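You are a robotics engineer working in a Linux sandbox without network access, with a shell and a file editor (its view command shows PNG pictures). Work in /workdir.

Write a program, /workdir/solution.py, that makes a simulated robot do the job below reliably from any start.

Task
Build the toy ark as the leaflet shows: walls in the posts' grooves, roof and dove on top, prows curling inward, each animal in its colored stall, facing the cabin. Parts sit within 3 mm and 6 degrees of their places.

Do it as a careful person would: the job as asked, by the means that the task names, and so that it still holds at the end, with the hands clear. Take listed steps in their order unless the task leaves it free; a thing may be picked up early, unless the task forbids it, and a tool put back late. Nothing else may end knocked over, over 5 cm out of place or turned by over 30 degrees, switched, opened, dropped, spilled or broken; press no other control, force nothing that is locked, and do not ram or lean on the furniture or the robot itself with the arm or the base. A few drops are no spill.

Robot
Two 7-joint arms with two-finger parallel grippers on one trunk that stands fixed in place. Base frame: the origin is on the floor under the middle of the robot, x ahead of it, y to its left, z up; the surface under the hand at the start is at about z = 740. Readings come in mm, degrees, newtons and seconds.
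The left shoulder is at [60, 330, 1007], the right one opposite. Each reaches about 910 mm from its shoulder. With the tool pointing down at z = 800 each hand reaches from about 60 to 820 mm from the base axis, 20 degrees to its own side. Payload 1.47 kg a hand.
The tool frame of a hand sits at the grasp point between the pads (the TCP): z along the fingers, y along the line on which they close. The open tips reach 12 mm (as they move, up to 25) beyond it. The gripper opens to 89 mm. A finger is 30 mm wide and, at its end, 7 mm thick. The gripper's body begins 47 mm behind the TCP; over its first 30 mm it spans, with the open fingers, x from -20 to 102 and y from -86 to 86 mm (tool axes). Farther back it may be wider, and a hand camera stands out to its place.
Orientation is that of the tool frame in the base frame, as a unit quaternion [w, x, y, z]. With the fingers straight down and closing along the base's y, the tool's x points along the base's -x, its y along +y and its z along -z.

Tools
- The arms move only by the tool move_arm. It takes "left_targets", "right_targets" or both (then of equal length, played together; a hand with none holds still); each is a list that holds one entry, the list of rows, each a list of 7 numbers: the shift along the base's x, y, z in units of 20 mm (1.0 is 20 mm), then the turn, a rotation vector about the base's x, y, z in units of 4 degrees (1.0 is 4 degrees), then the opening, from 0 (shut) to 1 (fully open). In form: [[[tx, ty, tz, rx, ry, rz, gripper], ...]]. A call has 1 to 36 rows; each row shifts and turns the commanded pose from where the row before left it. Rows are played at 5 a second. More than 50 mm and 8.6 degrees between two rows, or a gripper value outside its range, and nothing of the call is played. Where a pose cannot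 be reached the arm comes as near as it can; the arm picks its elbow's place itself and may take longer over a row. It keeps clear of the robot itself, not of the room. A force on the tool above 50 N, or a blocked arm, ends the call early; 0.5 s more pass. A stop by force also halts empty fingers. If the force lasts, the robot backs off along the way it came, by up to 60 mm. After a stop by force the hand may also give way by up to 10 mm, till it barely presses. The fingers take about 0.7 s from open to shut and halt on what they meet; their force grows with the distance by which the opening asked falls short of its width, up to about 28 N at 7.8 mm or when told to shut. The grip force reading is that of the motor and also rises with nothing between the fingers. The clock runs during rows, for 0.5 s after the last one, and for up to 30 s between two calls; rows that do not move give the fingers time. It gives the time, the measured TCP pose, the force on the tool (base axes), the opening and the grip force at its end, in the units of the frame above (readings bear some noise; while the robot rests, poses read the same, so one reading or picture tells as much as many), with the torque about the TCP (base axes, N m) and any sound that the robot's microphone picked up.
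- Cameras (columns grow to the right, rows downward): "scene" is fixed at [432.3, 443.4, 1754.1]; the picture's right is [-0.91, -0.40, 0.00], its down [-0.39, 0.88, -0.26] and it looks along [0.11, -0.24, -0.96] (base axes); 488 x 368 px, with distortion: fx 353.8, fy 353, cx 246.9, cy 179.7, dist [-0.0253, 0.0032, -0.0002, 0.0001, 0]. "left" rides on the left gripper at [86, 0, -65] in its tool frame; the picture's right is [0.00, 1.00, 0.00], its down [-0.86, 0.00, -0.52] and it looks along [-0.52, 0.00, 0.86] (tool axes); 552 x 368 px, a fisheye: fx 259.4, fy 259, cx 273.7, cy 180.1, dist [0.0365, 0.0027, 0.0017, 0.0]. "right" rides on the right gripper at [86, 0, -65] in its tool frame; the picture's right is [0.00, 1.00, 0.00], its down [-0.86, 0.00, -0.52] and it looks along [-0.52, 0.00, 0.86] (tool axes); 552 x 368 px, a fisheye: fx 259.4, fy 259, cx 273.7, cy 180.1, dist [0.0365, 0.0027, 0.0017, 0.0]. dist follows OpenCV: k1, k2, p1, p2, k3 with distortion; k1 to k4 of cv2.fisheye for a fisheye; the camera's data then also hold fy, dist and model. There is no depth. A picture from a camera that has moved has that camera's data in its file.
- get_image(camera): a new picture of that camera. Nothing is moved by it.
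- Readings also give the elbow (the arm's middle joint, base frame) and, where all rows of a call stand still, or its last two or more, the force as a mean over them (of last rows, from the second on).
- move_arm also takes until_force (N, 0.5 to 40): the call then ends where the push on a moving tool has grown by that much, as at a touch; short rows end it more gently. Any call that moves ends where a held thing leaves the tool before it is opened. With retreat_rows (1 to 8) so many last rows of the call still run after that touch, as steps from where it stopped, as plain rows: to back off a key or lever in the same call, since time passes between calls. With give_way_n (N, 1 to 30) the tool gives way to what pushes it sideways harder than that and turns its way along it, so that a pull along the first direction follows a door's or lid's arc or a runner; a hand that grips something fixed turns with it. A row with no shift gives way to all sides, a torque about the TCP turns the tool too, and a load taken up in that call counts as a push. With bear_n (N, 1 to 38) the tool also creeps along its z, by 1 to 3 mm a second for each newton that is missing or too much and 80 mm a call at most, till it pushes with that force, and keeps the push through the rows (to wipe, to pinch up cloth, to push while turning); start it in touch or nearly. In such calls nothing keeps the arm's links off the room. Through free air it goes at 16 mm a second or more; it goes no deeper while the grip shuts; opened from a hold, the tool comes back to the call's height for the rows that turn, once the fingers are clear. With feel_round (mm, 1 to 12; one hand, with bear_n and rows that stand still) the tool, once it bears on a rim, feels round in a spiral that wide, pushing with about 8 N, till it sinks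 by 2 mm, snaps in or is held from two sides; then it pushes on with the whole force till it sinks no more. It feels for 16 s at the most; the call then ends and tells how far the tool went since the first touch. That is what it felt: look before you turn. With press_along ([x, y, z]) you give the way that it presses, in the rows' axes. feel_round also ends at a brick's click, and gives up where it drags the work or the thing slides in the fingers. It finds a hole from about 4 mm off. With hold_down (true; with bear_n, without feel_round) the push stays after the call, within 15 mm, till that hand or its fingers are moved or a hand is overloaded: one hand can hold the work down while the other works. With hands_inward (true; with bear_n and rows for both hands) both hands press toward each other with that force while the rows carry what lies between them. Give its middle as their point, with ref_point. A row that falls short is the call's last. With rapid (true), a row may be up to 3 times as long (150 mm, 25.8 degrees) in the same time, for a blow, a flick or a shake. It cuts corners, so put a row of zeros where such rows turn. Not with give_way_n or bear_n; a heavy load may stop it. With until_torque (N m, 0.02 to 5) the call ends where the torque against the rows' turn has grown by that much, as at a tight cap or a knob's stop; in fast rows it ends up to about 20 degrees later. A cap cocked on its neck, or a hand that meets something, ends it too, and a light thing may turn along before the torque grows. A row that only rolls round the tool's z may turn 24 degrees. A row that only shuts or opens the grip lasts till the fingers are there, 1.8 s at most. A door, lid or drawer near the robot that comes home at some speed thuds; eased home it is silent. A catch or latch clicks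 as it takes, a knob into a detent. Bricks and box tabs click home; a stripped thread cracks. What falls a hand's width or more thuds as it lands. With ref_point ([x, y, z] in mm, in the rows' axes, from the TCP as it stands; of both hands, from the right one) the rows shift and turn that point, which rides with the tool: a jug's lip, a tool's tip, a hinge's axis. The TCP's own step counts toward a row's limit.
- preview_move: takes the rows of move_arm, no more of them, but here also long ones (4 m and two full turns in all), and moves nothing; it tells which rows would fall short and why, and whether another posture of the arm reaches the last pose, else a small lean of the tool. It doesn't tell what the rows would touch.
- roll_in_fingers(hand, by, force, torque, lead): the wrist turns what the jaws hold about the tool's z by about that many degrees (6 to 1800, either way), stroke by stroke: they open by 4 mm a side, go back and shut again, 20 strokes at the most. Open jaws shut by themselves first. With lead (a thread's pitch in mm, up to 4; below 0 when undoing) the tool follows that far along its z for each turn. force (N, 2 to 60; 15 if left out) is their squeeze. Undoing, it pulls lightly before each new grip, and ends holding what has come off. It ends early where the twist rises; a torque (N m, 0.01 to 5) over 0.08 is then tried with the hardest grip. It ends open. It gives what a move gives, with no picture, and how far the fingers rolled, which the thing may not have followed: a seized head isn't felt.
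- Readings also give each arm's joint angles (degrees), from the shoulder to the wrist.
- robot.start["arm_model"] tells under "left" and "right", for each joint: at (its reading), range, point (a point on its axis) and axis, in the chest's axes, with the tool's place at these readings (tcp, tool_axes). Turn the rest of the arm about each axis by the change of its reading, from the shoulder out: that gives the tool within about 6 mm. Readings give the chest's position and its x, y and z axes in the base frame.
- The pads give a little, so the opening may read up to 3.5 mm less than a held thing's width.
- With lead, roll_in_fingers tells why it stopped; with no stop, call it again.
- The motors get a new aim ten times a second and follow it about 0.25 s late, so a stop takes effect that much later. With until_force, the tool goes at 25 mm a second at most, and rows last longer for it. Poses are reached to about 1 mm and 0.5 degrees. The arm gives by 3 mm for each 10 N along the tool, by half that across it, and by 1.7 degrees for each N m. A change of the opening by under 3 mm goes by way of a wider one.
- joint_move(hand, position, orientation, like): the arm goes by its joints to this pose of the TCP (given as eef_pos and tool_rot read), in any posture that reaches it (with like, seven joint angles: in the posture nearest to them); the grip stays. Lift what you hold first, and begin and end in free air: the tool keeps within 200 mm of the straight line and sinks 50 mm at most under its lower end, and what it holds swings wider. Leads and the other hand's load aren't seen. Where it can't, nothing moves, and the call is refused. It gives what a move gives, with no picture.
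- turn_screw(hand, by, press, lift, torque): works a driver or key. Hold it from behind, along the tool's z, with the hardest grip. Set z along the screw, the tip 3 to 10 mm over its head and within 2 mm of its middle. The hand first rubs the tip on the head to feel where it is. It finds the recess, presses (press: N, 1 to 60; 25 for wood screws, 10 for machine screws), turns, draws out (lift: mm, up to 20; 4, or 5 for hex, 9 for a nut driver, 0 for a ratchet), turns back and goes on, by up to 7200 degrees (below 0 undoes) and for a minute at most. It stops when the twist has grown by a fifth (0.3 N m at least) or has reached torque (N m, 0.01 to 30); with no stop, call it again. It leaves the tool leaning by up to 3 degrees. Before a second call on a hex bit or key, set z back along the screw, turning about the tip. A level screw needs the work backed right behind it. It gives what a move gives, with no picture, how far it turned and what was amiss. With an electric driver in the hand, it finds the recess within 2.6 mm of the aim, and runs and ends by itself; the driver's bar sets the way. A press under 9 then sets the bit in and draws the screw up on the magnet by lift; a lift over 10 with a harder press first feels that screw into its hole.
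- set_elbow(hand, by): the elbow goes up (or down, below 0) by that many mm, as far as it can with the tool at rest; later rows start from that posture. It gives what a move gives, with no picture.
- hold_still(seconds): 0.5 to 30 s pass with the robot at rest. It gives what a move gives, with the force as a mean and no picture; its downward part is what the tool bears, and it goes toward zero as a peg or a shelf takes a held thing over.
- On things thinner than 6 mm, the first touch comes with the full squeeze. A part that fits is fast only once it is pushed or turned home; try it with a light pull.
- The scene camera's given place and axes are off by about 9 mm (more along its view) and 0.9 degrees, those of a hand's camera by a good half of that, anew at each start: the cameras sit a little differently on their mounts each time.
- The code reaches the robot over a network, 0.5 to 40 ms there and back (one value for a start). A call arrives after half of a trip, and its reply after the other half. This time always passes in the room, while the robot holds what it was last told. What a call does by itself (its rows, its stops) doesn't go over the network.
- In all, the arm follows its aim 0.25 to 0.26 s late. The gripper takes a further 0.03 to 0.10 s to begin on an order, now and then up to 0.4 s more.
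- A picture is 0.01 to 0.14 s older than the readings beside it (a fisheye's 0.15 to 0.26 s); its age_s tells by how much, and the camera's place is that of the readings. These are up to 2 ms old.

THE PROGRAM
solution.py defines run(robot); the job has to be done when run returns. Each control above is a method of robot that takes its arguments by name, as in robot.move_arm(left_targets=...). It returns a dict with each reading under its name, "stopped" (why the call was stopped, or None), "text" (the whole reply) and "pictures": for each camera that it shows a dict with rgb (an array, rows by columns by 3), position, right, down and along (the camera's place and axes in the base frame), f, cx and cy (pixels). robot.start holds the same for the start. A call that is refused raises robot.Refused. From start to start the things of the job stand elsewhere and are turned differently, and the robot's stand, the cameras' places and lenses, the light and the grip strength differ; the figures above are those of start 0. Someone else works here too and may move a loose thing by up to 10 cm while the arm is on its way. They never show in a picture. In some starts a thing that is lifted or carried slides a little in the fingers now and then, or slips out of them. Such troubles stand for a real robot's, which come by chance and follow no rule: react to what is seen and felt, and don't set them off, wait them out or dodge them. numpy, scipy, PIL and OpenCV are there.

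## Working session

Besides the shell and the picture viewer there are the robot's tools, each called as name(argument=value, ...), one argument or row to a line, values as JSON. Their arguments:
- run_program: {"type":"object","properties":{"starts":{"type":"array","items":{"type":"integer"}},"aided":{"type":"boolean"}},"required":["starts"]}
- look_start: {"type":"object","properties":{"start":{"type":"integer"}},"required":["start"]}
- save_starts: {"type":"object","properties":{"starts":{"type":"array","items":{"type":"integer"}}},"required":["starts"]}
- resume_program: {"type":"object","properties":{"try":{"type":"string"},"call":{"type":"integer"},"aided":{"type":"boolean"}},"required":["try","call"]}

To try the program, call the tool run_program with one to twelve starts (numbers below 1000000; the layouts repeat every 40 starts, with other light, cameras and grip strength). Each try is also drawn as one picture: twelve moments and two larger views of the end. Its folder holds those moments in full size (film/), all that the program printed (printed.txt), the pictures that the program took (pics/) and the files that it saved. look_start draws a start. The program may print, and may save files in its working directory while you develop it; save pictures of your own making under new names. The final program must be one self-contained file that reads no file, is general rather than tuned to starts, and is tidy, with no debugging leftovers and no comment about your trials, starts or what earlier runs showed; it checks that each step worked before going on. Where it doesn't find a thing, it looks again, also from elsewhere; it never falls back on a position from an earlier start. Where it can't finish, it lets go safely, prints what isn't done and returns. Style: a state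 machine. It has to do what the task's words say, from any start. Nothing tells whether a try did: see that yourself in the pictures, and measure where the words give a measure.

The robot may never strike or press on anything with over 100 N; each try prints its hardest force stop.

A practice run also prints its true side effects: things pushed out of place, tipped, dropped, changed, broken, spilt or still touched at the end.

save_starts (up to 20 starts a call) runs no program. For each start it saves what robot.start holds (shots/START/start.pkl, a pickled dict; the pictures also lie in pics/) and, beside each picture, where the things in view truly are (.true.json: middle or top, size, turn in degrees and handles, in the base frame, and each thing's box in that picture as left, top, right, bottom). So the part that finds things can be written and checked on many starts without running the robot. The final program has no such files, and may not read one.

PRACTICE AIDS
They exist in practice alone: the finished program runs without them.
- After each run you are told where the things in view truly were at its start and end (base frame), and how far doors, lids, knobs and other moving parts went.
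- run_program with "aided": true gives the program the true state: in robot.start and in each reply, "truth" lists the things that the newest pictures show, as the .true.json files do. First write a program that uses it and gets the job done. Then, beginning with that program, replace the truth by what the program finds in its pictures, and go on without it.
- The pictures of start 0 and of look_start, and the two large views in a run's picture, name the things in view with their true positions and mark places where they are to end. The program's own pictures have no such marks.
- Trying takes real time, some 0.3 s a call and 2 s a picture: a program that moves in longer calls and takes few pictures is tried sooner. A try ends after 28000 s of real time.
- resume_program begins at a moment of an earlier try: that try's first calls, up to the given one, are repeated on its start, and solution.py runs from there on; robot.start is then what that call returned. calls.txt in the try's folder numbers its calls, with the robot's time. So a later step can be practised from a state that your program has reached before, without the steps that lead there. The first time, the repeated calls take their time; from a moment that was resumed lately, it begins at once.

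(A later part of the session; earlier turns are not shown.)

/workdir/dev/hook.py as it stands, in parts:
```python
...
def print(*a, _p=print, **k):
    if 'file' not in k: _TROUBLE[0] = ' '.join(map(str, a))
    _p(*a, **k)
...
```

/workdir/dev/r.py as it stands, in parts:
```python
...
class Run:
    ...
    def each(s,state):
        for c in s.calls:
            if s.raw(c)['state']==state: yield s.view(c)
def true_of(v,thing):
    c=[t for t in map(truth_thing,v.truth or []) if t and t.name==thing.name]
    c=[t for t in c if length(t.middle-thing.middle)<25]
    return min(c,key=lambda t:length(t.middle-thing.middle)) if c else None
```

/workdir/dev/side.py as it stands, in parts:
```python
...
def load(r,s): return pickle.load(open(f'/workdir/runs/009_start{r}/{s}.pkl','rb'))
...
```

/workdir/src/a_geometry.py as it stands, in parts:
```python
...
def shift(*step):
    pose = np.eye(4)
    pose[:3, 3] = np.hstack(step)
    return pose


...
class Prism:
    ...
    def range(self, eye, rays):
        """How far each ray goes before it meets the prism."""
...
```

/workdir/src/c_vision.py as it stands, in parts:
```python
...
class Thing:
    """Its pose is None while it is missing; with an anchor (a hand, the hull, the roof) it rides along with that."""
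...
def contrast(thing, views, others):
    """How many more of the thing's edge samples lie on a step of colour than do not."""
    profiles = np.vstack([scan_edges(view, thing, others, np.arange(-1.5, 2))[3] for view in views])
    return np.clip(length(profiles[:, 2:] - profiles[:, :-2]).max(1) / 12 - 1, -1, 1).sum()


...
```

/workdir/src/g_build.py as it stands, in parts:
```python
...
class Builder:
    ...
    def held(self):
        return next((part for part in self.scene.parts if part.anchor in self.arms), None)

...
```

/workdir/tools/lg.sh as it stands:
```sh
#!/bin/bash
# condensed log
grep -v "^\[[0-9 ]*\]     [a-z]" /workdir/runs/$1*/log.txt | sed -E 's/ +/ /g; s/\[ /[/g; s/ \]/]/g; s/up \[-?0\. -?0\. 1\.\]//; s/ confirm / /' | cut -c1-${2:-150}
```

```bash
cd /workdir && tools/lg.sh 022_start26 170 | tail -62; echo; echo ------; tools/lg.sh 022_start9 170 | grep -E "=====|inhand|seated|SETBACK|release|state|END" | cut -c1-130 | head -130
```

```text
[540 934] seated at [0.41 2.18 0.25 -0.27 0.24 0.03] F [-1. 0. 1.1]
[544 939] release prow True 1.70 [0.06 1.11 0.01 -0.91 0.75 -0.05] TRUE [0.5 -0.1 0.8] yaw -0 tilt 0
[544 939] ===== right roof [830.7 -304.4 739.9] yaw -74.2  cost 2.0 lean 30 PULL tool [-40. 23. 67.]
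[550 950] approach roof True 1.74 [0.05 0.16 -0. 0. 0. -0.1] TRUE [0.1 0.4 0.1] yaw 0 tilt 0
[550 950] state drag
[555 959] state search
[565 972] search cpu 1 missing []
[565 972] ===== right roof [804. -314.1 739.9] yaw 129.9  cost 3.9 lean 12 12 -> [685. 38. 856.] tool [45. 0. 65.]
[570 980] approach roof True 1.71 [0.04 0.43 -0. -0. -0. -0.26] TRUE [0.3 0.3 0.1] yaw -180 tilt 0
[574 988] picked w 15.9 dev [0.21 0. 0.3 -0. -0.12 -0.]
[575 990] REFUSED joint_move it found no way there; nothing moved
[580 1000] align hull True -9.00 [0. 0. 0. -0. 0. 0.] TRUE [0.1 0.5 0.1] yaw 1 tilt 0
[580 1000] inhand 0.74 209 [-0.18 0.06 1. -0.17 0.32 -0.04] px 1.6 TRUE [0.1 0.1 -0.1] yaw 180 tilt 0
[584 1006] glide False [-0.18 -0.37 -4.07 0.02 -0.09 -0.08] [0.4 0.5 -1.]
[585 1007] glide True [-0.45 0.41 -7.9 0.1 -0.01 -0.09] [-0.3 -0.2 -0.3]
[586 1010] rub 0.6 [-0.18 0.73 -8.06 0.18 -0.08 -0.1] [-0.5 0. 3.7]
[587 1011] glide True [0.48 0.3 -7.84 0.17 0.08 -0.1] [0.8 0.4 1.]
[588 1014] rub 0.6 [0.54 0.5 -8.06 0.18 -0.08 -0.1] [-0.2 0.3 4.2]
[589 1015] glide True [0.47 0.29 -8.06 0.18 -0.08 -0.1] [0.1 0.1 0.9]
[590 1017] rub 0.6 [0.11 -0.15 -7.96 0.18 -0.08 -0.1] [-0.5 0.2 3.4]
[591 1018] glide True [0.03 -0.36 -7.86 0.18 -0.08 -0.1] [0.4 0.5 0.6]
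[592 1021] rub 0.6 [-0.45 -0.3 -7.83 0.33 0.09 -0.12] [0.4 -0.9 3.7]
[592 1021] seated at [-0.45 -0.3 2.17 0.33 0.09 -0.12] F [0.4 -0.9 3.7]
[596 1027] release roof True 1.56 [-0.48 -0.46 0.08 0.2 -0.77 0.21] TRUE [0.6 -0.4 2.1] yaw 180 tilt 0
[596 1027] ===== right dove [550.8 -101.2 739.9] yaw -53.2  cost 2.6 lean 24 23 -> [684. 39. 892.] tool [-7. -0. 51.]
[601 1038] approach dove True 1.74 [0.37 -0.31 0. -0. 0. -0.07] TRUE [0.7 0.1 0.1] yaw 0 tilt 0
[605 1046] picked w 12.0 dev [-0.65 0. -0.24 -0. 0.17 0.]
[609 1053] align roof True 1.78 [-0.61 -0.1 0.04 -1.05 0.6 0.22] TRUE [0.2 -0.7 2.] yaw 179 tilt 0
[609 1053] inhand 0.67 60 [-1.37 0.02 0.17 -0.03 0.65 0.02] px 1.4 TRUE [-0. -0.2 -0.4] yaw 1 tilt 1
[613 1058] glide False [-0.42 -0.36 -4.62 -0.16 0. -0.13] [0.3 -0.5 -0.2]
[614 1060] glide True [-0.07 0.26 -11.93 -0.16 0. -0.13] [-0.1 -0.1 0.7]
[615 1063] rub 0.6 [0.23 0.03 -12.08 -0.3 -0.32 -0.15] [-0.5 -0.7 5.3]
[616 1064] glide True [-0.04 -0.06 -11.99 -0.38 -0.25 -0.17] [0.3 0.1 1.5]
[617 1066] rub 0.6 [0.17 -0.35 -12.11 -0.07 -0.07 -0.11] [-0.3 -0.2 4.3]
[618 1068] glide True [0.16 -0.28 -11.98 -0.3 -0.32 -0.15] [0. -0.2 1.]
[619 1070] rub 0.6 [0.08 -0.48 -12.12 -0.33 0.01 -0.08] [-1.1 0.3 4.6]
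[620 1071] glide True [-0.33 -0.27 -12.03 -0.17 0.02 -0.04] [0.2 0.5 0.5]
[621 1074] rub 0.6 [-0.67 -0.05 -12.12 -0.18 -0.07 0.37] [-0.5 -0.1 4.5]
[621 1074] seated at [-0.71 0.15 1.88 -0.18 -0.07 0.37] F [-0.5 -0.1 4.5]
[625 1079] release dove True 1.78 [-0.32 0.29 0. -0.51 -1.84 0.01] TRUE [0.3 0.1 2.1] yaw 0 tilt 0
[625 1079] state inspect
[656 1131] inspect hull True -9.00 [0. 0. 0. -0. 0. 0.] TRUE [0.1 0.5 0.1] yaw 1 tilt 0
[656 1131] inspect post True 1.71 [-0.88 -0.31 0.01 0.02 0.83 -0.19] TRUE [-0.1 1. 0.2] yaw 1 tilt 0
[656 1131] inspect post True 1.67 [0.17 0.05 -0. -0.2 0. 0.06] TRUE [0.5 0.3 0.2] yaw 1 tilt 0
[656 1131] inspect post True 1.91 [-0.07 -0.33 -0. -0.72 -0.59 0.01] TRUE [-0.4 0.3 0.2] yaw 1 tilt 0
[656 1131] inspect post True 1.62 [0.1 0.59 -0.01 -0.29 -0.32 0.13] TRUE [-0.3 0.1 0.2] yaw 1 tilt 0
[656 1131] inspect end wall True 1.28 [0.11 -0.3 0.01 -0.39 0.29 -0.05] TRUE [0.7 -0. 0.6] yaw 1 tilt 0
[656 1131] inspect end wall True 1.60 [0.15 -0.27 0. 0.31 0.43 -0.] TRUE [-1. 0.9 0.6] yaw 1 tilt 0
[656 1131] inspect elephant True 1.36 [0.09 -0.6 -0.04 1. 0.63 0.39] 
[656 1131] inspect elephant True 1.25 [-0.41 -0.15 -0.02 0.64 0.84 0.71] 
[656 1131] inspect giraffe True 1.46 [0.26 -0.48 -0.12 0.68 0.18 -0.01] TRUE [0.3 -0.1 -0.2] yaw 1 tilt 0
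[656 1131] inspect giraffe True 1.43 [0.22 -1.69 -0.08 -0.25 0.26 0.65] TRUE [41.2 -4.4 -0.3] yaw 0 tilt 0
[656 1131] inspect lion True 1.40 [-0.18 -0.77 0.06 -0.1 -1.75 -0.05] 
[656 1131] inspect lion True 1.54 [0.29 0.05 0.01 1.51 -1.12 0.75] 
[656 1131] inspect sheep True 1.24 [0.44 -0.67 -0.03 0.22 -0.45 0.19] TRUE [-0.4 0.4 -0.3] yaw 0 tilt 0
[656 1131] inspect sheep True 1.26 [0.13 -1.02 -0.08 1.59 0.27 0.59] TRUE [0. 0.5 -0.3] yaw 0 tilt 0
[656 1131] inspect prow True 1.67 [-0.06 0.65 0.04 -0.04 0.45 0.31] TRUE [0.3 -0.3 0.7] yaw 1 tilt 0
[656 1131] inspect prow True 1.70 [0.47 0.83 0.01 0.96 -0.91 0.08] TRUE [0.2 -0.2 0.8] yaw -0 tilt 0
[656 1131] inspect roof True 1.49 [0.61 0.14 0.27 1.41 0.8 -0.23] TRUE [0.7 0.2 1.8] yaw 180 tilt 0
[656 1131] inspect dove True 1.15 [1.39 -0.61 0.35 1.28 1.35 -0.05] TRUE [0.5 -0.5 1.4] yaw 1 tilt 0
[656 1131] state finish
[658 1141] END [] cpu 71

------
[0 0] state survey
[78 109] ===== left post [465. 402.6 739.8] yaw -6.1  cost 2.4 lean 12 12 -> [721. -8. 780.] tool [-0. -5. 76.]
[93 149] inhand 0.68 152 [-1.27 0.04 0.79 0.11 0.35 -0.03] px 0.6 TRUE [-1.2 -0. 0.4] yaw 0 tilt 0
[99 158] seated at [-0.48 0.2 0.19 -0.12 0.13 -0.06] F [0.2 -0.3 -0.4]
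[103 163] release post True 1.51 [-0.22 -0.52 -0.08 -0.42 -0.06 -0.07] TRUE [-0.1 -0.5 0.3] yaw 0 tilt 0
[103 163] ===== left post [459. 316.5 739.8] yaw -19.4  cost 1.6 lean 12 12 -> [717. 102. 780.] tool [-2. -0. 76.]
[118 191] inhand 0.74 115 [-2.17 0.04 1.62 0.02 1.42 0.02] px 0.8 TRUE [0.8 0.1 0.1] yaw 0 tilt 0
[124 201] seated at [-0.11 -0.74 -0.11 0.25 0.05 -0.18] F [0.3 1.3 0.3]
[128 206] release post True 1.93 [0.8 -0.75 -0.04 -0.16 -0.26 -0.23] TRUE [0.2 -0.4 0.2] yaw 0 tilt 0
[128 206] ===== left post [574.9 360.2 739.8] yaw -110.4  cost 1.2 lean 0 0 -> [645. 100. 780.] tool [-0. 1. 73.]
[143 231] inhand 0.73 97 [-0.67 0.05 1.98 -0.08 -0.29 0.01] px 1.6 TRUE [-0.4 0.4 -1.6] yaw 0 tilt 0
[156 254] seated at [-0.26 -1.2 1.21 -0.35 -0.33 0.2] F [-0.6 3. 5.1]
[160 259] release post True 1.90 [-0.03 0.48 -0.06 0.86 -0.06 0.1] TRUE [0.4 -0.5 0.3] yaw -0 tilt 0
[160 259] ===== left post [495.5 253.7 739.8] yaw 77.7  cost 1.4 lean 0 0 -> [649. -10. 780.] tool [1. -0. 73.]
[175 284] inhand 0.72 140 [-2.17 0.06 1.56 0.05 0.79 0.03] px 0.7 TRUE [0.3 0.2 -0.3] yaw 0 tilt 0
[182 296] seated at [-0.53 0.94 0.21 0. -0.38 -0.17] F [0.3 -0.6 0.7]
[186 301] release post True 1.77 [-1.12 0.64 -0.07 -0.13 0.5 0.3] TRUE [0.5 0.2 0.3] yaw -0 tilt 0
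[186 301] ===== left window wall [675. 422.6 745.8] yaw 0.2 up [-0. -0.01 1.] cost 2.6 lean 12 12 -> [720. 47. 794.] tool [-18. -0
[201 327] inhand 0.70 64 [-0.76 0.04 1.33 0.03 -0.21 -0.01] px 0.8 TRUE [-0.2 0.6 0.2] yaw -0 tilt 0
[206 336] seated at [-0.2 0.7 0.27 -0.09 -0.12 0.3] F [-0.3 0.5 0.5]
[210 341] release window wall True 1.93 [0.1 -0.07 0.01 -0.54 -0.02 0.46] TRUE [0.4 0.7 0.7] yaw -1 tilt 0
[210 341] ===== left door wall [675. 346.3 745.9] yaw 0.0 up [-0. -0.01 1.] cost 0.9 lean 0 0 -> [648. 44. 794.] tool [-0. -0. 58.
[225 374] inhand 0.62 78 [-0.66 0.08 2.33 -0. -1.35 0.11] px 1.9 TRUE [-0.3 -0.5 -4.8] yaw -0 tilt 1
[237 397] seated at [-0.68 0.77 5.19 0.08 -0.18 0.09] F [-0.2 0.3 4.2]
[241 403] release door wall True 1.68 [-0.05 0.04 -0.01 -0.2 -0.41 0.15] TRUE [-0.2 -0.1 -4.5] yaw -0 tilt 0
[241 403] ===== left door wall [649.1 44.7 799.] yaw -87.6 up [0. 0.01 1.] cost 0.8 lean 1 0 -> [648. 44. 794.] tool [-0. -0. 58.]
[256 422] inhand 0.73 77 [-0.88 0.08 1.63 0.05 -2.12 0.16] px 2.2 TRUE [-0. -0.2 -5.2] yaw -0 tilt 0
[268 445] seated at [0.07 1.3 5.27 0.16 -0.31 0.06] F [-2.1 0.6 4.7]
[272 450] release door wall True 1.47 [-0.07 0.06 -0.01 -0.21 -0.59 0.07] TRUE [0. -0.9 -4.5] yaw -0 tilt 0
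[272 450] ===== left door wall [650. 43.3 799.1] yaw -87.7 up [0. 0.02 1.] cost 0.8 lean 1 0 -> [649. 43. 794.] tool [-0. -0. 58.]
[287 470] inhand 0.70 77 [-1.17 0.09 2.47 0.01 -1.24 0.13] px 1.8 TRUE [0.3 -0.9 -5.2] yaw -0 tilt 1
[299 493] seated at [0.8 0.99 5.45 -0.09 -0.29 -0.06] F [-2.3 1.8 4.8]
[303 499] release door wall True 1.78 [-0.18 -0.33 -0.01 -0.28 -0.63 -0.11] TRUE [0.2 -0.8 -4.7] yaw -0 tilt 0
[303 499] ===== left door wall [649.6 43.2 799.2] yaw -87.8 up [0.01 0.02 1.] cost 0.8 lean 1 0 -> [649. 44. 794.] tool [-0. -0. 5
[318 518] inhand 0.70 79 [-1.16 0.08 1.43 0.03 -1.67 0.15] px 1.9 TRUE [0.5 -1.2 -5.6] yaw -0 tilt 1
[330 540] seated at [0.49 1.39 5.63 -0.16 -0.17 -0.01] F [-2.6 0.5 4.3]
[334 546] release door wall True 1.44 [-0.07 -0.06 -0.01 0.33 -0.54 0.15] TRUE [0.1 -0.9 -4.9] yaw -0 tilt 0
[334 546] ===== left door wall [650.1 43.4 799.4] yaw -87.6 up [-0. 0.01 1.] cost 0.8 lean 1 0 -> [649. 44. 794.] tool [-0. -0. 58
[349 565] inhand 0.69 78 [-1.01 0.09 2.75 0.04 -1.08 0.15] px 2.1 TRUE [0.5 -0.7 -5.4] yaw -0 tilt 1
[361 587] seated at [0.26 0.46 5.81 0.07 -0.2 0.16] F [-1.1 3.4 4.4]
[365 592] release door wall True 1.77 [-0.08 0.1 -0.01 -0.31 -0.36 -0.22] TRUE [0.2 -0.7 -5.1] yaw -0 tilt 0
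[365 592] ===== left door wall [649.6 43.3 799.6] yaw -87.8 up [0. 0.01 1.] cost 0.8 lean 1 0 -> [649. 43. 794.] tool [-0. -0. 58.
[380 612] inhand 0.64 77 [-1.28 0.08 0.97 0.02 -1.96 0.17] px 2.5 TRUE [-0.3 -1.2 -5.4] yaw -1 tilt 1
[392 634] seated at [0.23 0.26 5.88 0.16 -0.37 -0.04] F [0.1 0.4 4.]
[396 640] release door wall True 1.68 [-0.03 0.06 -0.01 -0.18 -0.16 -0.31] TRUE [-0.4 -1.8 -5.2] yaw 0 tilt 0
[396 640] ===== left door wall [649.4 43.5 799.7] yaw -88.0 up [0. 0.01 1.] cost 0.8 lean 1 0 -> [649. 44. 794.] tool [-0. -0. 58.
[411 659] inhand 0.70 77 [-1.19 0.07 1.47 0.01 -2.33 0.15] px 2.5 TRUE [0.4 -0.8 -5.4] yaw -0 tilt 0
[423 682] seated at [0.08 0.64 5.44 -0.16 -0.18 -0.05] F [-1.6 2.2 3.7]
[427 687] release door wall True 1.73 [-0.01 0.03 -0.01 -0.2 -0.23 0.01] TRUE [0.3 -1.6 -4.7] yaw -0 tilt 0
[427 687] ===== left door wall [649.5 43.4 799.2] yaw -87.7 up [0.01 0.01 1.] cost 0.8 lean 1 0 -> [649. 43. 794.] tool [-0. -0. 5
[442 706] inhand 0.68 78 [-0.72 0.08 1.54 -0.01 -1.86 0.14] px 1.9 TRUE [0.5 -0.5 -5.1] yaw -0 tilt 0
[454 728] seated at [0.25 0.59 5.43 0.16 -0.28 -0.25] F [-0.3 0.6 4.3]
[458 734] release door wall True 1.64 [-0.01 0.01 -0.01 -0.19 -0.15 0.03] TRUE [-0.3 -1.5 -4.7] yaw -0 tilt 0
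[458 734] ===== left door wall [649.3 43.2 799.2] yaw -87.9 up [0. 0.01 1.] cost 0.8 lean 0 0 -> [649. 43. 794.] tool [-0. -0. 58.
[470 750] inhand 0.72 78 [-1.08 0.09 2.59 0.04 -1.53 0.13] px 2.0 TRUE [0.1 -0.6 -5.1] yaw -0 tilt 0
[482 772] seated at [0.79 1.42 5.41 0.16 -0.09 0.02] F [-1.4 2.3 5.1]
[486 778] release door wall True 1.65 [-0.1 -0. -0.01 -0.12 -0.54 -0.14] TRUE [-0.3 -1.5 -4.7] yaw -0 tilt 0
[486 778] ===== left end wall [675.3 307.9 745.8] yaw 0.2  cost 1.8 lean 12 12 -> [687. -10. 794.] tool [3. -0. 70.]
[501 803] inhand 0.79 57 [-0.18 0.04 0.07 0.02 -0.88 0.03] px 1.1 TRUE [-0.6 0.2 0.3] yaw -0 tilt 0
[506 813] seated at [0.44 0.48 0.22 0.48 0.08 -0.04] F [0.3 1.1 0.5]
[510 818] release end wall True 1.80 [-0.07 0.22 0. -0.24 -0.17 -0.04] TRUE [-0.8 -0.2 0.7] yaw -0 tilt 0
[510 818] ===== left end wall [674.8 384.2 745.8] yaw 0.2  cost 0.9 lean 0 0 -> [683. 100. 794.] tool [-0. -0. 58.]
[525 851] inhand 0.59 59 [0.28 0.05 1.51 0.04 -3.24 0.08] px 2.7 TRUE [0.1 0. -3.7] yaw -1 tilt 0
[537 874] seated at [-0.85 0.79 4.22 -0.12 -0.08 0.11] F [0.3 -0.4 3.8]
[541 879] release end wall True 1.78 [-0.16 -0.13 -0.01 0. -0.55 -0.21] TRUE [0.3 -0.4 -3.5] yaw -0 tilt 0
[541 879] ===== left end wall [682.1 100.3 798.] yaw 2.3 up [-0.01 0. 1.] cost 0.9 lean 1 0 -> [683. 100. 794.] tool [-0. -0. 58.]
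[556 900] inhand 0.59 59 [-0.54 0.03 -1.16 -0.06 1.82 0.07] px 1.9 TRUE [0.7 -0. -10.4] yaw -1 tilt 1
[568 923] seated at [-0.3 -0.42 10.91 -0.01 -0.35 0.14] F [0.9 -0.9 3.8]
[572 928] release end wall True 1.34 [-0.02 0.12 -0.01 0.12 -0.05 0.07] TRUE [0.4 0.7 -10.2] yaw -1 tilt 0
[572 928] ===== left end wall [682.9 99.4 804.7] yaw 2.6 up [-0.01 -0. 1.] cost 0.9 lean 0 0 -> [683. 100. 794.] tool [-0. -0. 58.
[587 950] inhand 0.67 58 [-0.92 0.05 0.35 -0.01 0.07 0.09] px 0.9 TRUE [0.4 0.4 -10.8] yaw -0 tilt 0
[599 972] seated at [0.14 -0.78 10.9 -0.01 -0.05 -0.06] F [-0.6 1.2 3.2]
[603 977] release end wall True 1.39 [0.07 0.09 -0.01 -0.26 0.29 -0.14] TRUE [0.3 0.1 -10.2] yaw -0 tilt 0
[603 977] ===== left end wall [683.6 98.8 804.7] yaw 2.2  cost 0.9 lean 0 0 -> [683. 99. 794.] tool [-0. -0. 58.]
[618 996] inhand 0.54 59 [-1.2 0.04 -0.56 -0.03 1.55 0.06] px 1.9 TRUE [-0.4 0.1 -10.5] yaw -0 tilt 0
[630 1018] seated at [0.19 -0.5 10.69 0.12 0.15 -0.02] F [-1.1 1.3 5.5]
[634 1023] release end wall True 1.31 [-0.07 0.05 -0. -0.57 -0.29 0.29] TRUE [0. 0.1 -10.] yaw -1 tilt 0
[634 1023] ===== left end wall [683.1 98.6 804.5] yaw 2.6 up [-0. 0.01 1.] cost 0.9 lean 0 0 -> [683. 99. 794.] tool [-0. -0. 58.]
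[649 1042] inhand 0.64 59 [-0.8 0.04 0.49 -0.05 -0.02 0.07] px 0.6 TRUE [-0.1 0.2 -10.3] yaw -0 tilt 0
[661 1063] seated at [1.45 -0.83 10.58 0.22 -0.16 -0.01] F [-2.9 1.4 7.1]
[665 1068] release end wall True 1.16 [0.06 0.1 -0. -0.41 0.2 -0.16] TRUE [-0.8 0. -9.9] yaw -0 tilt 0
[665 1068] ===== left end wall [684.7 98.8 804.4] yaw 2.1  cost 0.9 lean 0 0 -> [683. 100. 794.] tool [-0. -0. 58.]
[680 1087] inhand 0.66 59 [-0.18 0.03 -0.39 -0.02 0.44 0.05] px 0.6 TRUE [-0.9 -0.3 -10.4] yaw -0 tilt 0
[692 1110] seated at [-0.38 -0.23 10.47 -0.23 -0.15 0.38] F [1. -0.8 4.8]
[696 1116] release end wall True 1.43 [0.04 -0.06 -0.01 -0.19 0.12 0.1] TRUE [-0.8 -0.2 -9.8] yaw 0 tilt 0
[696 1116] ===== left end wall [682.8 98.9 804.3] yaw 2.8 up [-0. 0.01 1.] cost 0.9 lean 0 0 -> [683. 99. 794.] tool [-0. -0. 58.]
[708 1131] inhand 0.58 60 [-0.02 0.03 -0.82 -0.01 0.71 0.05] px 1.0 TRUE [-0.3 -0.5 -10.] yaw -1 tilt 0
[720 1154] seated at [1.53 -0.41 10.35 -0.24 -0.24 0.11] F [-0.1 0.1 4.1]
[724 1159] release end wall True 1.24 [0.06 0.01 -0. -0.01 0.19 -0.13] TRUE [-0.9 -0. -9.6] yaw -0 tilt 0
[724 1159] ===== left end wall [685. 98.9 804.1] yaw 2.4  cost 0.9 lean 0 0 -> [683. 99. 794.] tool [-0. -0. 58.]
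[739 1178] inhand 0.58 59 [0.07 0.03 0.38 -0.02 2.65 0.03] px 2.6 TRUE [-1.5 0.1 -9.3] yaw -1 tilt 0
[751 1200] seated at [-0.16 0.8 10.05 -0.01 -0.32 0.] F [2.9 1.1 4.3]
[755 1206] release end wall True 1.31 [0.02 0.1 -0.01 -0.46 0.06 0.16] TRUE [-1.1 -0.2 -9.3] yaw -1 tilt 0
[755 1206] ===== left end wall [683.3 99.9 803.8] yaw 2.6 up [-0. 0.01 1.] cost 0.9 lean 1 0 -> [683. 99. 794.] tool [-0. -0. 58.]
[770 1225] inhand 0.59 59 [0.21 0.02 -0.7 -0.03 1.13 0.07] px 1.0 TRUE [-1.2 -0.3 -9.7] yaw -0 tilt 1
[782 1247] seated at [0.98 0.14 9.84 -0.01 -0.05 -0.07] F [-1.3 0.5 3.9]
[786 1253] release end wall True 1.14 [-0. -0.14 -0. -0.04 -0.06 -0.19] TRUE [-1.3 -0.2 -9.1] yaw -0 tilt 0
[786 1253] ===== right elephant [479.1 15.2 739.8] yaw -158.1  cost 1.5 lean 12 12 -> [711. -51. 787.] tool [-9. -0. 47.]
[802 1286] inhand 0.70 91 [1.41 0.02 -0.93 -0.03 -3.08 0.03] px 2.0 
[807 1293] seated at [0.1 -0.21 -0.33 -0.3 0.26 -0.02] F [0.3 -0.1 0.8]
[811 1298] release elephant True 1.31 [-0.03 -0.32 -0. -0.78 -0.39 0.12] 
[811 1298] ===== right elephant [438.4 149.9 739.8] yaw -61.1  cost 0.8 lean 0 0 -> [669. -53. 787.] tool [-6. -0. 44.]
[826 1326] inhand 0.69 96 [-0.48 0.02 0.22 -0.02 -0.06 0.03] px 0.5 
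[831 1334] seated at [0.48 -1.06 -0.83 -0.08 0.44 -0.24] F [-0.5 -0.6 0.5]
[835 1340] release elephant True 1.32 [0.38 -0.21 -0.01 0.73 0.32 0.32] 
[835 1340] ===== left giraffe [544. -225.1 739.8] yaw -101.6  cost 2.1 lean 12 12 -> [703. 141. 787.] tool [-14. -0. 51.]
[851 1372] inhand 0.70 91 [-0.31 0.07 0.27 -0.09 -2.03 -0.01] px 2.0 TRUE [-0.1 -0. 0.5] yaw 0 tilt 0
[856 1381] seated at [0.32 0.11 -0.56 -0.1 -0.19 0.06] F [0.3 1.4 0.5]
[860 1386] release giraffe True 1.66 [-0.9 0.48 0.03 0.14 0.71 -0.36] TRUE [-0.5 -0.8 -0.3] yaw 1 tilt 0
[860 1386] ===== right giraffe [654.4 -245.8 739.8] yaw 94.3  cost 7.4 lean 36 36 -> [661. 140. 787.] tool [4. -0. 74.]
[876 1419] inhand 0.66 104 [-0.67 0.01 -0.1 -0.03 1.69 -0.01] px 1.3 TRUE [42.6 1.1 -66.2] yaw 1 tilt 0
[883 1433] seated at [0.25 0.78 -0.17 0.24 0.31 -0.02] F [0.3 2.7 -0.3]
[887 1438] release giraffe True 1.66 [-0.34 0.44 0. -0.38 0.4 -0.2] TRUE [42.4 1.5 -0.3] yaw -0 tilt 0
[887 1438] ===== right lion [488.4 91.4 739.8] yaw 161.2  cost 1.3 lean 0 0 -> [714. -98. 787.] tool [-6. -0. 42.]
[902 1467] inhand 0.80 92 [-0.62 0.03 -0.91 -0.03 0.99 -0.] px 1.4 
[923 1505] seated at [0.38 -0.89 2.77 -0.09 -0.43 0.14] F [-2.1 0.1 5.2]
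[927 1510] release lion True 1.59 [-0.13 -1.19 0.01 0.13 0.1 -0.04] 
[927 1510] ===== right lion [562.3 -83. 739.8] yaw 41.7  cost 0.9 lean 0 0 -> [671. -100. 787.] tool [-6. -0. 42.]
[942 1538] inhand 0.81 75 [-0.86 0.04 -0.54 -0.04 2.07 0.01] px 0.8 
[948 1547] seated at [0.81 -0.42 -0.66 0.15 -0.19 -0.02] F [-0.4 1.3 0.6]
[952 1552] release lion True 1.73 [0.6 -0.28 0.01 0.02 0.22 0.01] 
[952 1552] ===== left sheep [539.4 437.1 739.8] yaw -149.8  cost 1.0 lean 0 0 -> [701. 188. 787.] tool [-6. -0. 41.]
[968 1583] inhand 0.57 77 [0.58 0.04 -0.09 -0.06 -2.04 0.] px 1.1 TRUE [-0.4 0.6 0.2] yaw -0 tilt 0
[973 1591] seated at [0.25 -0.92 -0.52 -0.08 0.1 -0.07] F [0.2 0.7 3.2]
[977 1596] release sheep True 1.80 [0.14 0.18 0.01 1.76 -0.74 0.21] TRUE [-0.7 -0.2 -0.3] yaw -1 tilt 0
[977 1596] ===== left sheep [480.9 -209.8 739.8] yaw 73.8  cost 1.0 lean 0 0 -> [659. 186. 787.] tool [-6. -0. 41.]
[989 1621] SETBACK in transport transport: the left arm was stopped (left hand): the held thing left the tool; the commanded pose 
[989 1621] state recover
[992 1625] state search
[1007 1644] ===== left sheep [513.6 -90.7 739.8] yaw 115.3  cost 1.0 lean 0 0 -> [659. 186. 787.] tool [-6. -0. 41.]
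```

View /workdir/start0/pics/000_scene.png

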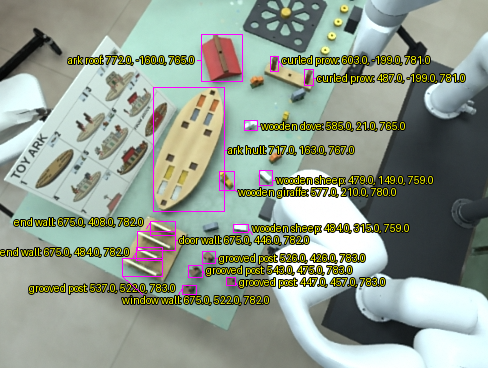

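```bash
cd /workdir && ls runs/022_start26/pics | wc -l; ls runs/022_start26/pics | head -8; head -5 runs/022_start26/calls.txt | cut -c1-200; sed -n 79,104p runs/022_start26/calls.txt | cut -c1-140; python - <<'E'
import glob,os,re,numpy as np
for run in ('022_start26','022_start9','019_start26'):
    d='/workdir/runs/'+run
    fs=sorted(glob.glob(d+'/s[0-9]*.pkl'),key=os.path.getmtime)
    print(run,len(fs))
    if not fs: continue
    t0=os.path.getmtime(fs[0])
    print([(os.path.basename(f)[1:-4],round(os.path.getmtime(f)-t0)) for f in fs[:24]])
    print([(os.path.basename(f)[1:-4],round(os.path.getmtime(f)-t0)) for f in fs[-16:]])
E
```

```text
192
000_left.json
000_left.png
000_right.json
000_right.png
000_scene.json
000_scene.png
005_left.json
005_left.png
1 3.1 s joint_move
2 6.7 s joint_move
3 7.7 s hold_still
4 7.7 s get_image
5 9.1 s joint_move
79 124.9 s move_arm
80 128.0 s joint_move
81 129.9 s move_arm
82 131.0 s move_arm
83 132.0 s hold_still
84 132.0 s get_image
85 134.3 s move_arm
86 136.1 s move_arm
87 137.0 s move_arm
88 140.1 s move_arm
89 141.1 s move_arm
90 148.2 s joint_move
91 150.1 s move_arm
92 151.1 s hold_still
93 151.1 s get_image
94 153.5 s move_arm
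95 154.4 s move_arm
96 155.1 s move_arm
97 156.7 s move_arm
98 158.3 s move_arm
99 159.3 s move_arm
100 162.4 s move_arm
101 163.4 s hold_still
102 163.4 s get_image
103 167.6 s move_arm
104 173.7 s joint_move
022_start26 156
[('0000_survey', 0), ('0078_choose', 238), ('0078_approach', 241), ('0084_pick', 275), ('0088_transport', 290), ('0091_align', 317), ('0093_insert', 323), ('0098_release', 341), ('0102_choose', 349), ('0102_approach', 352), ('0108_pick', 382), ('0112_transport', 400), ('0115_align', 419), ('0117_insert', 426), ('0122_release', 447), ('0126_choose', 458), ('0126_approach', 459), ('0132_pick', 472), ('0136_transport', 487), ('0139_align', 506), ('0141_insert', 511), ('0147_release', 540), ('0151_choose', 552), ('0151_approach', 553)]
[('0565_approach', 2478), ('0570_pick', 2496), ('0574_transport', 2517), ('0578_align', 2555), ('0580_insert', 2561), ('0592_release', 2647), ('0596_choose', 2663), ('0596_approach', 2665), ('0601_pick', 2683), ('0605_transport', 2699), ('0607_align', 2720), ('0609_insert', 2726), ('0621_release', 2836), ('0625_choose', 2853), ('0625_inspect', 2853), ('0656_finish', 2972)]
022_start9 312
[('0000_survey', 0), ('0078_choose', 244), ('0078_approach', 246), ('0084_pick', 283), ('0088_transport', 298), ('0091_align', 312), ('0093_insert', 317), ('0099_release', 343), ('0103_choose', 352), ('0103_approach', 354), ('0109_pick', 376), ('0113_transport', 393), ('0116_align', 414), ('0118_insert', 418), ('0124_release', 449), ('0128_choose', 461), ('0128_approach', 462), ('0134_pick', 476), ('0138_transport', 491), ('0141_align', 513), ('0143_insert', 519), ('0156_release', 587), ('0160_choose', 600), ('0160_approach', 601)]
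[('1320_approach', 6021), ('1326_pick', 6029), ('1330_transport', 6041), ('1333_align', 6051), ('1335_insert', 6055), ('1348_release', 6117), ('1352_choose', 6127), ('1352_approach', 6129), ('1358_pick', 6139), ('1362_transport', 6155), ('1365_align', 6167), ('1367_insert', 6172), ('1387_release', 6282), ('1391_choose', 6294), ('1391_inspect', 6294), ('1422_finish', 6370)]
019_start26 203
[('0000_survey', 0), ('0094_choose', 339), ('0094_approach', 344), ('0101_pick', 369), ('0105_transport', 389), ('0108_align', 416), ('0110_insert', 422), ('0116_release', 458), ('0120_choose', 474), ('0120_approach', 476), ('0126_pick', 504), ('0130_transport', 525), ('0133_align', 546), ('0135_insert', 552), ('0140_release', 575), ('0144_choose', 588), ('0144_approach', 589), ('0150_pick', 609), ('0154_transport', 631), ('0157_align', 657), ('0159_insert', 663), ('0166_release', 703), ('0170_choose', 713), ('0170_approach', 713)]
[('0349_transport', 1332), ('0350_recover', 1333), ('0352_choose', 1338), ('0352_replan', 1338), ('0352_transport', 1338), ('0353_recover', 1339), ('0355_choose', 1343), ('0355_replan', 1343), ('0355_transport', 1343), ('0356_recover', 1344), ('0358_choose', 1348), ('0358_replan', 1348), ('0358_transport', 1348), ('0359_finish', 1349), ('0360_finish', 1350), ('0361_finish', 1352)]
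```

```bash
cd /workdir && tools/lg.sh 022_start9 200 | sed -n '/^\[977 /,$p' | grep -E "=====|inhand|seated|SETBACK|release|state|END|TEXT|STOP" | cut -c1-190 | head -40; grep -n "left the" runs/022_start9/printed.txt | head -3 | cut -c1-400; grep -h "TEXT" runs/022_start*/log.txt | cut -c1-220 | sed 's/^\[[0-9 ]*\]//' | sort | uniq -c | sort -rn | head
```

```text
[977 1596] release sheep True 1.80 [0.14 0.18 0.01 1.76 -0.74 0.21] TRUE [-0.7 -0.2 -0.3] yaw -1 tilt 0
[977 1596] ===== left sheep [480.9 -209.8 739.8] yaw 73.8  cost 1.0 lean 0 0 -> [659. 186. 787.] tool [-6. -0. 41.]
[989 1621] STOP joint_move stopped (left hand): the held thing left the tool; the commanded pose is now the measured one
[989 1621] TEXT joint_move stopped (left hand): the held thing left the tool; the commanded pose is now the measured one
[989 1621] SETBACK in transport transport: the left arm was stopped (left hand): the held thing left the tool; the commanded pose is now the measured one
[989 1621] state recover
[992 1625] state search
[1007 1644] ===== left sheep [513.6 -90.7 739.8] yaw 115.3  cost 1.0 lean 0 0 -> [659. 186. 787.] tool [-6. -0. 41.]
[1019 1671] STOP move_arm stopped in row 3 (left hand): the held thing left the tool; the commanded pose is now the measured one
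[1019 1671] TEXT move_arm stopped in row 3 (left hand): the held thing left the tool; the commanded pose is now the measured one
[1019 1671] SETBACK in transport transport: the left arm was stopped in row 3 (left hand): the held thing left the tool; the commanded pose is now the measured one
[1019 1671] state recover
[1022 1674] state search
[1037 1694] ===== left sheep [515.3 -88.3 739.8] yaw 114.2  cost 1.0 lean 0 0 -> [659. 186. 787.] tool [-6. -0. 41.]
[1053 1727] inhand 0.59 82 [0.3 0.07 0.86 -0.09 -2.61 -0.01] px 1.1 TRUE [-0.2 0.3 -0.] yaw -0 tilt 1
[1060 1739] seated at [0.17 1.43 0.06 0.25 0.29 -0.23] F [-0.9 1.3 -0.2]
[1064 1744] release sheep True 1.66 [0.27 1.4 0. -0.83 -0.58 0.06] TRUE [0.2 -0.4 -0.3] yaw -0 tilt 0
[1064 1744] ===== right prow [603.5 -295.4 745.8] yaw -90.1 up [-0.01 0. 1.] cost 1.0 lean 0 0 -> [693. -139. 780.] tool [7. -0. 56.]
[1080 1774] inhand 0.68 75 [-1.38 0.03 -0.11 -0.02 -0.44 0.01] px 2.3 TRUE [-0.2 0.2 -0.] yaw -0 tilt 1
[1087 1786] seated at [0.05 0.87 0.01 -0.16 0.09 0.26] F [0.2 -0.6 0.4]
[1091 1792] release prow True 1.93 [-0.19 0.98 0.01 0.03 -0.33 0.16] TRUE [-0.5 0. 0.8] yaw -0 tilt 0
[1091 1792] ===== left prow [487.2 -295.5 745.8] yaw -90.3 up [0. 0.01 1.] cost 2.3 lean 24 24 -> [678. 225. 780.] tool [1. -0. 60.]
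[1107 1826] inhand 0.42 73 [-0.32 0.02 0.84 -0.01 2.52 0.01] px 2.6 TRUE [0.1 0.4 -8.7] yaw -0 tilt 2
[1120 1848] seated at [0.93 -1.82 8.59 -0.05 -0.21 -0.19] F [-2.5 -0.6 5.5]
[1124 1854] release prow True 1.62 [0.46 0.1 -0.02 -0.3 2.1 0.06] TRUE [0.2 -1.2 -7.6] yaw -0 tilt 0
[1124 1854] ===== left prow [680.2 226.4 788.4] yaw 92.2 up [-0.01 0.03 1.] cost 1.0 lean 2 0 -> [678. 225. 780.] tool [7. -0. 56.]
[1139 1880] inhand 0.56 72 [0.01 0.03 1.98 -0.02 4.12 0.02] px 5.0 TRUE [0.4 -0.8 -8.5] yaw -0 tilt 2
[1153 1905] seated at [0.88 -1.36 8.65 0.24 -0.24 0.09] F [-1.8 2.7 4.1]
[1157 1910] release prow True 1.44 [-0.04 0.43 -0. 0.18 0.42 -0.02] TRUE [-0.5 -0.6 -7.8] yaw -0 tilt 0
[1157 1910] ===== left prow [679.4 225.8 788.4] yaw 92.4 up [0.01 0. 1.] cost 1.0 lean 0 0 -> [678. 225. 780.] tool [7. -0. 56.]
[1172 1933] inhand 0.57 90 [1.09 0.02 1.42 -0. 2.81 0.01] px 5.2 TRUE [0.4 -0.4 -8.1] yaw -0 tilt 1
[1187 1960] seated at [-0.38 -1.32 8.68 -0.16 0. 0.09] F [-1.3 1.3 4.7]
[1191 1966] release prow True 1.43 [-0.08 0.39 -0.01 0.55 -0.26 -0.05] TRUE [-0.5 -0.1 -7.8] yaw -0 tilt 0
[1191 1966] ===== left prow [679.4 224.5 788.5] yaw 92.4 up [0.01 -0. 1.] cost 1.0 lean 0 0 -> [678. 225. 780.] tool [7. -0. 56.]
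[1206 1987] inhand 0.47 90 [0.5 0.02 2. 0.01 2.95 0.] px 5.3 TRUE [0.5 0.3 -7.7] yaw -0 tilt 1
[1218 2006] seated at [0.18 0.56 8.33 -0.08 0.32 -0.07] F [-1.3 -0.9 4.1]
[1222 2012] release prow True 1.49 [-0.16 0.33 -0. 0.04 -0.55 0.01] TRUE [0.6 0.5 -7.5] yaw -0 tilt 0
[1222 2012] ===== left prow [677.6 224.9 788.1] yaw 92.3  cost 1.0 lean 0 0 -> [678. 225. 780.] tool [7. -0. 56.]
[1237 2034] inhand 0.52 71 [0.36 0.01 1.47 0. 3.23 0.02] px 4.3 TRUE [0.6 -1. -7.3] yaw -0 tilt 1
[1250 2056] seated at [-0.42 -1.57 8.4 -0.08 -0.2 0.09] F [-1.1 2.1 4.8]
1:transport: the left arm was stopped (left hand): the held thing left the tool; the commanded pose is now the measured one
2:transport: the left arm was stopped in row 3 (left hand): the held thing left the tool; the commanded pose is now the measured one
      1  TEXT move_arm stopped in row 3 (left hand): the held thing left the tool; the commanded pose is now the measured one
      1  TEXT joint_move stopped (left hand): the held thing left the tool; the commanded pose is now the measured one
```

```bash
cd /workdir && for d in runs/012_* runs/022_* runs/005_*; do echo $d $(stat -c '%w' $d | cut -c12-19) $(ls -tr --time-style=+%T -l $d/pics | sed -n 2p | awk '{print $6}') $(ls -t --time-style=+%T -l $d | sed -n 2p | awk '{print $6}'); done; free -m; nproc; ps aux --sort=-rss | head -5 | cut -c1-150
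```

```text
runs/012_start0 19:19:21 00:00:00 19:21:27
runs/012_start1 19:19:24 00:00:00 19:23:19
runs/012_start11 19:18:46 00:00:00 19:21:04
runs/012_start22 19:18:44 00:00:00 19:21:01
runs/012_start3 19:19:21 00:00:00 19:21:31
runs/012_start30 19:18:44 00:00:00 19:21:06
runs/012_start32 19:18:51 00:00:00 19:21:12
runs/012_start7 19:19:24 00:00:00 19:21:34
runs/022_start2 23:33:49 00:00:00 01:02:35
runs/022_start26 23:33:49 00:00:00 00:25:18
runs/022_start5 23:33:46 00:00:00 01:01:44
runs/022_start9 23:33:43 00:00:00 01:22:24
runs/005_start0 18:28:09 00:00:00 18:29:33
runs/005_start1 18:28:03 00:00:00 18:29:26
runs/005_start2 18:28:09 00:00:00 18:29:31
               total        used        free      shared  buff/cache   available
Mem:            3987         330        3715          13         131        3656
Swap:              0           0           0
2
USER       PID %CPU %MEM    VSZ   RSS TTY      STAT START   TIME COMMAND
root         1  0.3  0.3  68244 13720 ?        S<Ll Dec21   1:43 /process_api --firecracker-init --addr 0.0.0.0:2024 --max-ws-buffer-size 32768 --bloc
agent      445  0.0  0.1   6008  5060 ?        Ss   Dec21   0:00 bash /dev/fd/3
agent     5748  0.0  0.1   7112  4176 ?        R    01:28   0:00 ps aux --sort=-rss
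```

```bash
cd /workdir && python - <<'E'
import json,glob
for s in range(40):
    T=json.load(open(f'/workdir/shots/{s}/pics/000_scene.true.json'))['things']
    x=[(t['name'],t['tilt'],t['centre']) for t in T if t['tilt']>2]
    d=[t['centre'] for t in T if 'dove' in t['name']]
    if x: print(s,x)
E
cat > /tmp/s1.py <<'E'
exec(open('/workdir/dev/r.py').read())
for name in sys.argv[1:]:
    R=Run(name); seen=0
    for v in R.each('align'):
        part=R.b.held()
        if part is None: continue
        tr=true_of(v,part); ts=None if tr is None else (tr.middle-part.middle)[2]
        H=np.arange(-16,4.1,.5); t=time.process_time()
        sc=np.array([contrast(Thing(part.name,shift(h*Z)@part.pose),[v],[]) for h in H])
        k=sc.argmax(); far=np.abs(H-H[k])>2.5
        print(name,v.call,part.name,'true',None if ts is None else round(ts,1),'est',H[k],'score %.0f'%sc[k],'at0 %.0f'%sc[H==0][0],'next %.0f'%sc[far].max(),H[far][sc[far].argmax()], '<<<' if ts is not None and abs(ts-H[k])>1.6 else '')
E
python /tmp/s1.py 022_start9 022_start26 022_start2 022_start5
```

```text
22 [('wooden dove', 90, [584.0, -447.0, 746.0])]
022_start9 93 post true 0.4 est -0.5 score 114 at0 113 next 82 2.5 
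022_start9 118 post true 0.1 est 0.0 score 92 at0 92 next 51 -3.0 
022_start9 143 post true -1.6 est -1.0 score 71 at0 38 next 37 2.0 
022_start9 175 post true -0.3 est -0.5 score 112 at0 110 next 86 -10.5 
022_start9 201 window wall true -0.3 est -1.0 score 62 at0 56 next 58 -5.5 
022_start9 225 door wall true -5.3 est -5.0 score 71 at0 50 next 70 -16.0 
022_start9 256 door wall true -5.7 est -9.0 score 74 at0 55 next 73 -16.0 <<<
022_start9 287 door wall true -5.7 est -3.5 score 65 at0 48 next 65 -11.0 <<<
022_start9 318 door wall true -6.1 est -16.0 score 71 at0 50 next 69 -9.0 <<<
022_start9 349 door wall true -5.9 est -15.0 score 70 at0 50 next 70 -11.5 <<<
022_start9 380 door wall true -6.9 est -16.0 score 69 at0 44 next 67 -11.0 <<<
022_start9 411 door wall true -5.9 est -13.0 score 64 at0 48 next 63 -16.0 <<<
022_start9 442 door wall true -5.6 est -5.0 score 69 at0 52 next 66 -11.5 
022_start9 470 door wall true -5.6 est -10.5 score 68 at0 50 next 68 -4.5 <<<
022_start9 501 end wall true -0.2 est 0.0 score 53 at0 53 next 50 -4.0 
022_start9 525 end wall true -4.2 est -4.0 score 51 at0 43 next 51 3.5 
022_start9 556 end wall true -10.9 est -13.0 score 53 at0 31 next 49 -10.0 <<<
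022_start9 587 end wall true -10.3 est -9.5 score 52 at0 35 next 47 -13.5 
022_start9 618 end wall true -11.0 est -9.5 score 52 at0 38 next 50 -12.5 
022_start9 649 end wall true -10.8 est -11.0 score 53 at0 40 next 51 -15.0 
022_start9 680 end wall true -10.9 est -9.5 score 52 at0 37 next 49 -12.5 
022_start9 708 end wall true -10.5 est -10.5 score 51 at0 36 next 45 -15.0 
022_start9 739 end wall true -9.8 est -13.0 score 54 at0 41 next 53 -10.0 <<<
022_start9 770 end wall true -10.2 est -10.5 score 54 at0 35 next 48 -13.5 
022_start9 802 elephant true None est 0.5 score 65 at0 62 next 44 -2.5 
022_start9 826 elephant true None est 1.0 score 76 at0 72 next 40 4.0 
022_start9 851 giraffe true 0.5 est 0.5 score 77 at0 72 next 67 -6.0 
022_start9 876 giraffe true None est 1.0 score 62 at0 62 next 54 -7.0 
022_start9 902 lion true None est 1.0 score 80 at0 57 next 47 -8.0 
022_start9 942 lion true None est 1.0 score 79 at0 50 next 54 -7.0 
022_start9 968 sheep true 0.2 est -0.5 score 77 at0 77 next 64 -8.0 
022_start9 1053 sheep true -0.0 est -1.0 score 84 at0 71 next 60 -8.5 
022_start9 1080 prow true -0.7 est 1.0 score 31 at0 29 next 24 -8.0 <<<
022_start9 1107 prow true -9.4 est -9.0 score 39 at0 13 next 25 -13.5 
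022_start9 1139 prow true -9.2 est -10.0 score 53 at0 34 next 45 -3.5 
022_start9 1172 prow true -8.8 est -9.5 score 57 at0 30 next 44 -6.5 
022_start9 1206 prow true -8.4 est -9.0 score 62 at0 20 next 42 -5.0 
022_start9 1237 prow true -7.9 est -9.0 score 56 at0 35 next 44 -1.5 
022_start9 1269 prow true -7.7 est -8.0 score 54 at0 22 next 40 -5.0 
022_start9 1302 prow true -8.0 est -9.5 score 60 at0 36 next 53 -5.0 
022_start9 1335 prow true -8.3 est -9.0 score 62 at0 29 next 46 -5.5 
022_start9 1367 prow true -7.3 est -10.0 score 61 at0 33 next 52 -5.0 <<<
022_start26 93 post true -0.1 est 0.0 score 65 at0 65 next 40 -10.0 
022_start26 117 post true 0.2 est 0.0 score 129 at0 129 next 106 -10.5 
022_start26 141 post true 0.5 est 1.0 score 86 at0 80 next 58 -8.0 
022_start26 166 post true 0.2 est 0.0 score 87 at0 87 next 44 -11.0 
022_start26 190 window wall true -0.5 est -14.0 score 76 at0 71 next 75 -9.5 <<<
022_start26 215 door wall true -0.3 est -1.5 score 38 at0 37 next 38 1.5 
022_start26 239 end wall true -0.1 est -2.0 score 58 at0 54 next 57 -5.0 <<<
022_start26 263 end wall true 0.3 est 0.0 score 68 at0 68 next 65 -4.0 
022_start26 287 elephant true None est 0.5 score 72 at0 66 next 59 -4.5 
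022_start26 310 elephant true None est 1.0 score 73 at0 63 next 58 -5.0 
022_start26 336 giraffe true None est 0.5 score 100 at0 93 next 79 3.5 
022_start26 360 giraffe true 0.4 est 0.0 score 102 at0 102 next 71 3.0 
022_start26 384 lion true None est 0.5 score 80 at0 70 next 59 -2.5 
022_start26 408 lion true None est 1.0 score 76 at0 65 next 61 -2.0 
022_start26 433 sheep true -0.4 est -0.5 score 71 at0 69 next 42 -7.5 
022_start26 458 sheep true -0.1 est 0.0 score 70 at0 70 next 35 -4.0 
022_start26 482 sheep true 0.2 est 0.5 score 74 at0 69 next 44 -2.5 
022_start26 507 prow true -0.2 est 0.0 score 54 at0 54 next 35 -3.0 
022_start26 533 prow true 0.1 est -0.5 score 64 at0 61 next 33 2.5 
022_start26 580 roof true -0.1 est 0.0 score 192 at0 192 next 104 -3.0 
022_start26 609 dove true -0.4 est 0.5 score 35 at0 35 next 27 3.5 
022_start2 93 post true -0.1 est 0.0 score 65 at0 65 next 40 -10.0 
022_start2 117 post true 0.2 est 0.0 score 129 at0 129 next 106 -10.5 
022_start2 141 post true 0.5 est 1.0 score 86 at0 80 next 58 -8.0 
022_start2 166 post true 0.2 est 0.0 score 87 at0 87 next 44 -11.0 
022_start2 190 window wall true -0.5 est -14.0 score 76 at0 71 next 75 -9.5 <<<
022_start2 215 door wall true -0.3 est -1.5 score 38 at0 37 next 38 1.5 
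022_start2 239 end wall true -0.1 est -2.0 score 58 at0 54 next 57 -5.0 <<<
022_start2 263 end wall true 0.3 est 0.0 score 68 at0 68 next 65 -4.0 
022_start2 287 elephant true None est 0.5 score 72 at0 66 next 59 -4.5 
022_start2 310 elephant true None est 1.0 score 73 at0 63 next 58 -5.0 
022_start2 336 giraffe true None est 0.5 score 100 at0 93 next 79 3.5 
022_start2 360 giraffe true 0.4 est 0.0 score 102 at0 102 next 71 3.0 
022_start2 384 lion true None est 0.5 score 80 at0 70 next 59 -2.5 
022_start2 408 lion true None est 1.0 score 76 at0 65 next 61 -2.0 
022_start2 433 sheep true -0.4 est -0.5 score 71 at0 69 next 42 -7.5 
022_start2 458 sheep true -0.1 est 0.0 score 70 at0 70 next 35 -4.0 
022_start2 482 sheep true 0.2 est 0.5 score 74 at0 69 next 44 -2.5 
022_start2 507 prow true -0.2 est 0.0 score 54 at0 54 next 35 -3.0 
022_start2 533 prow true 0.1 est -0.5 score 64 at0 61 next 33 2.5 
022_start2 580 roof true -0.1 est 0.0 score 192 at0 192 next 104 -3.0 
022_start2 609 dove true -0.4 est 0.5 score 35 at0 35 next 27 3.5 
```

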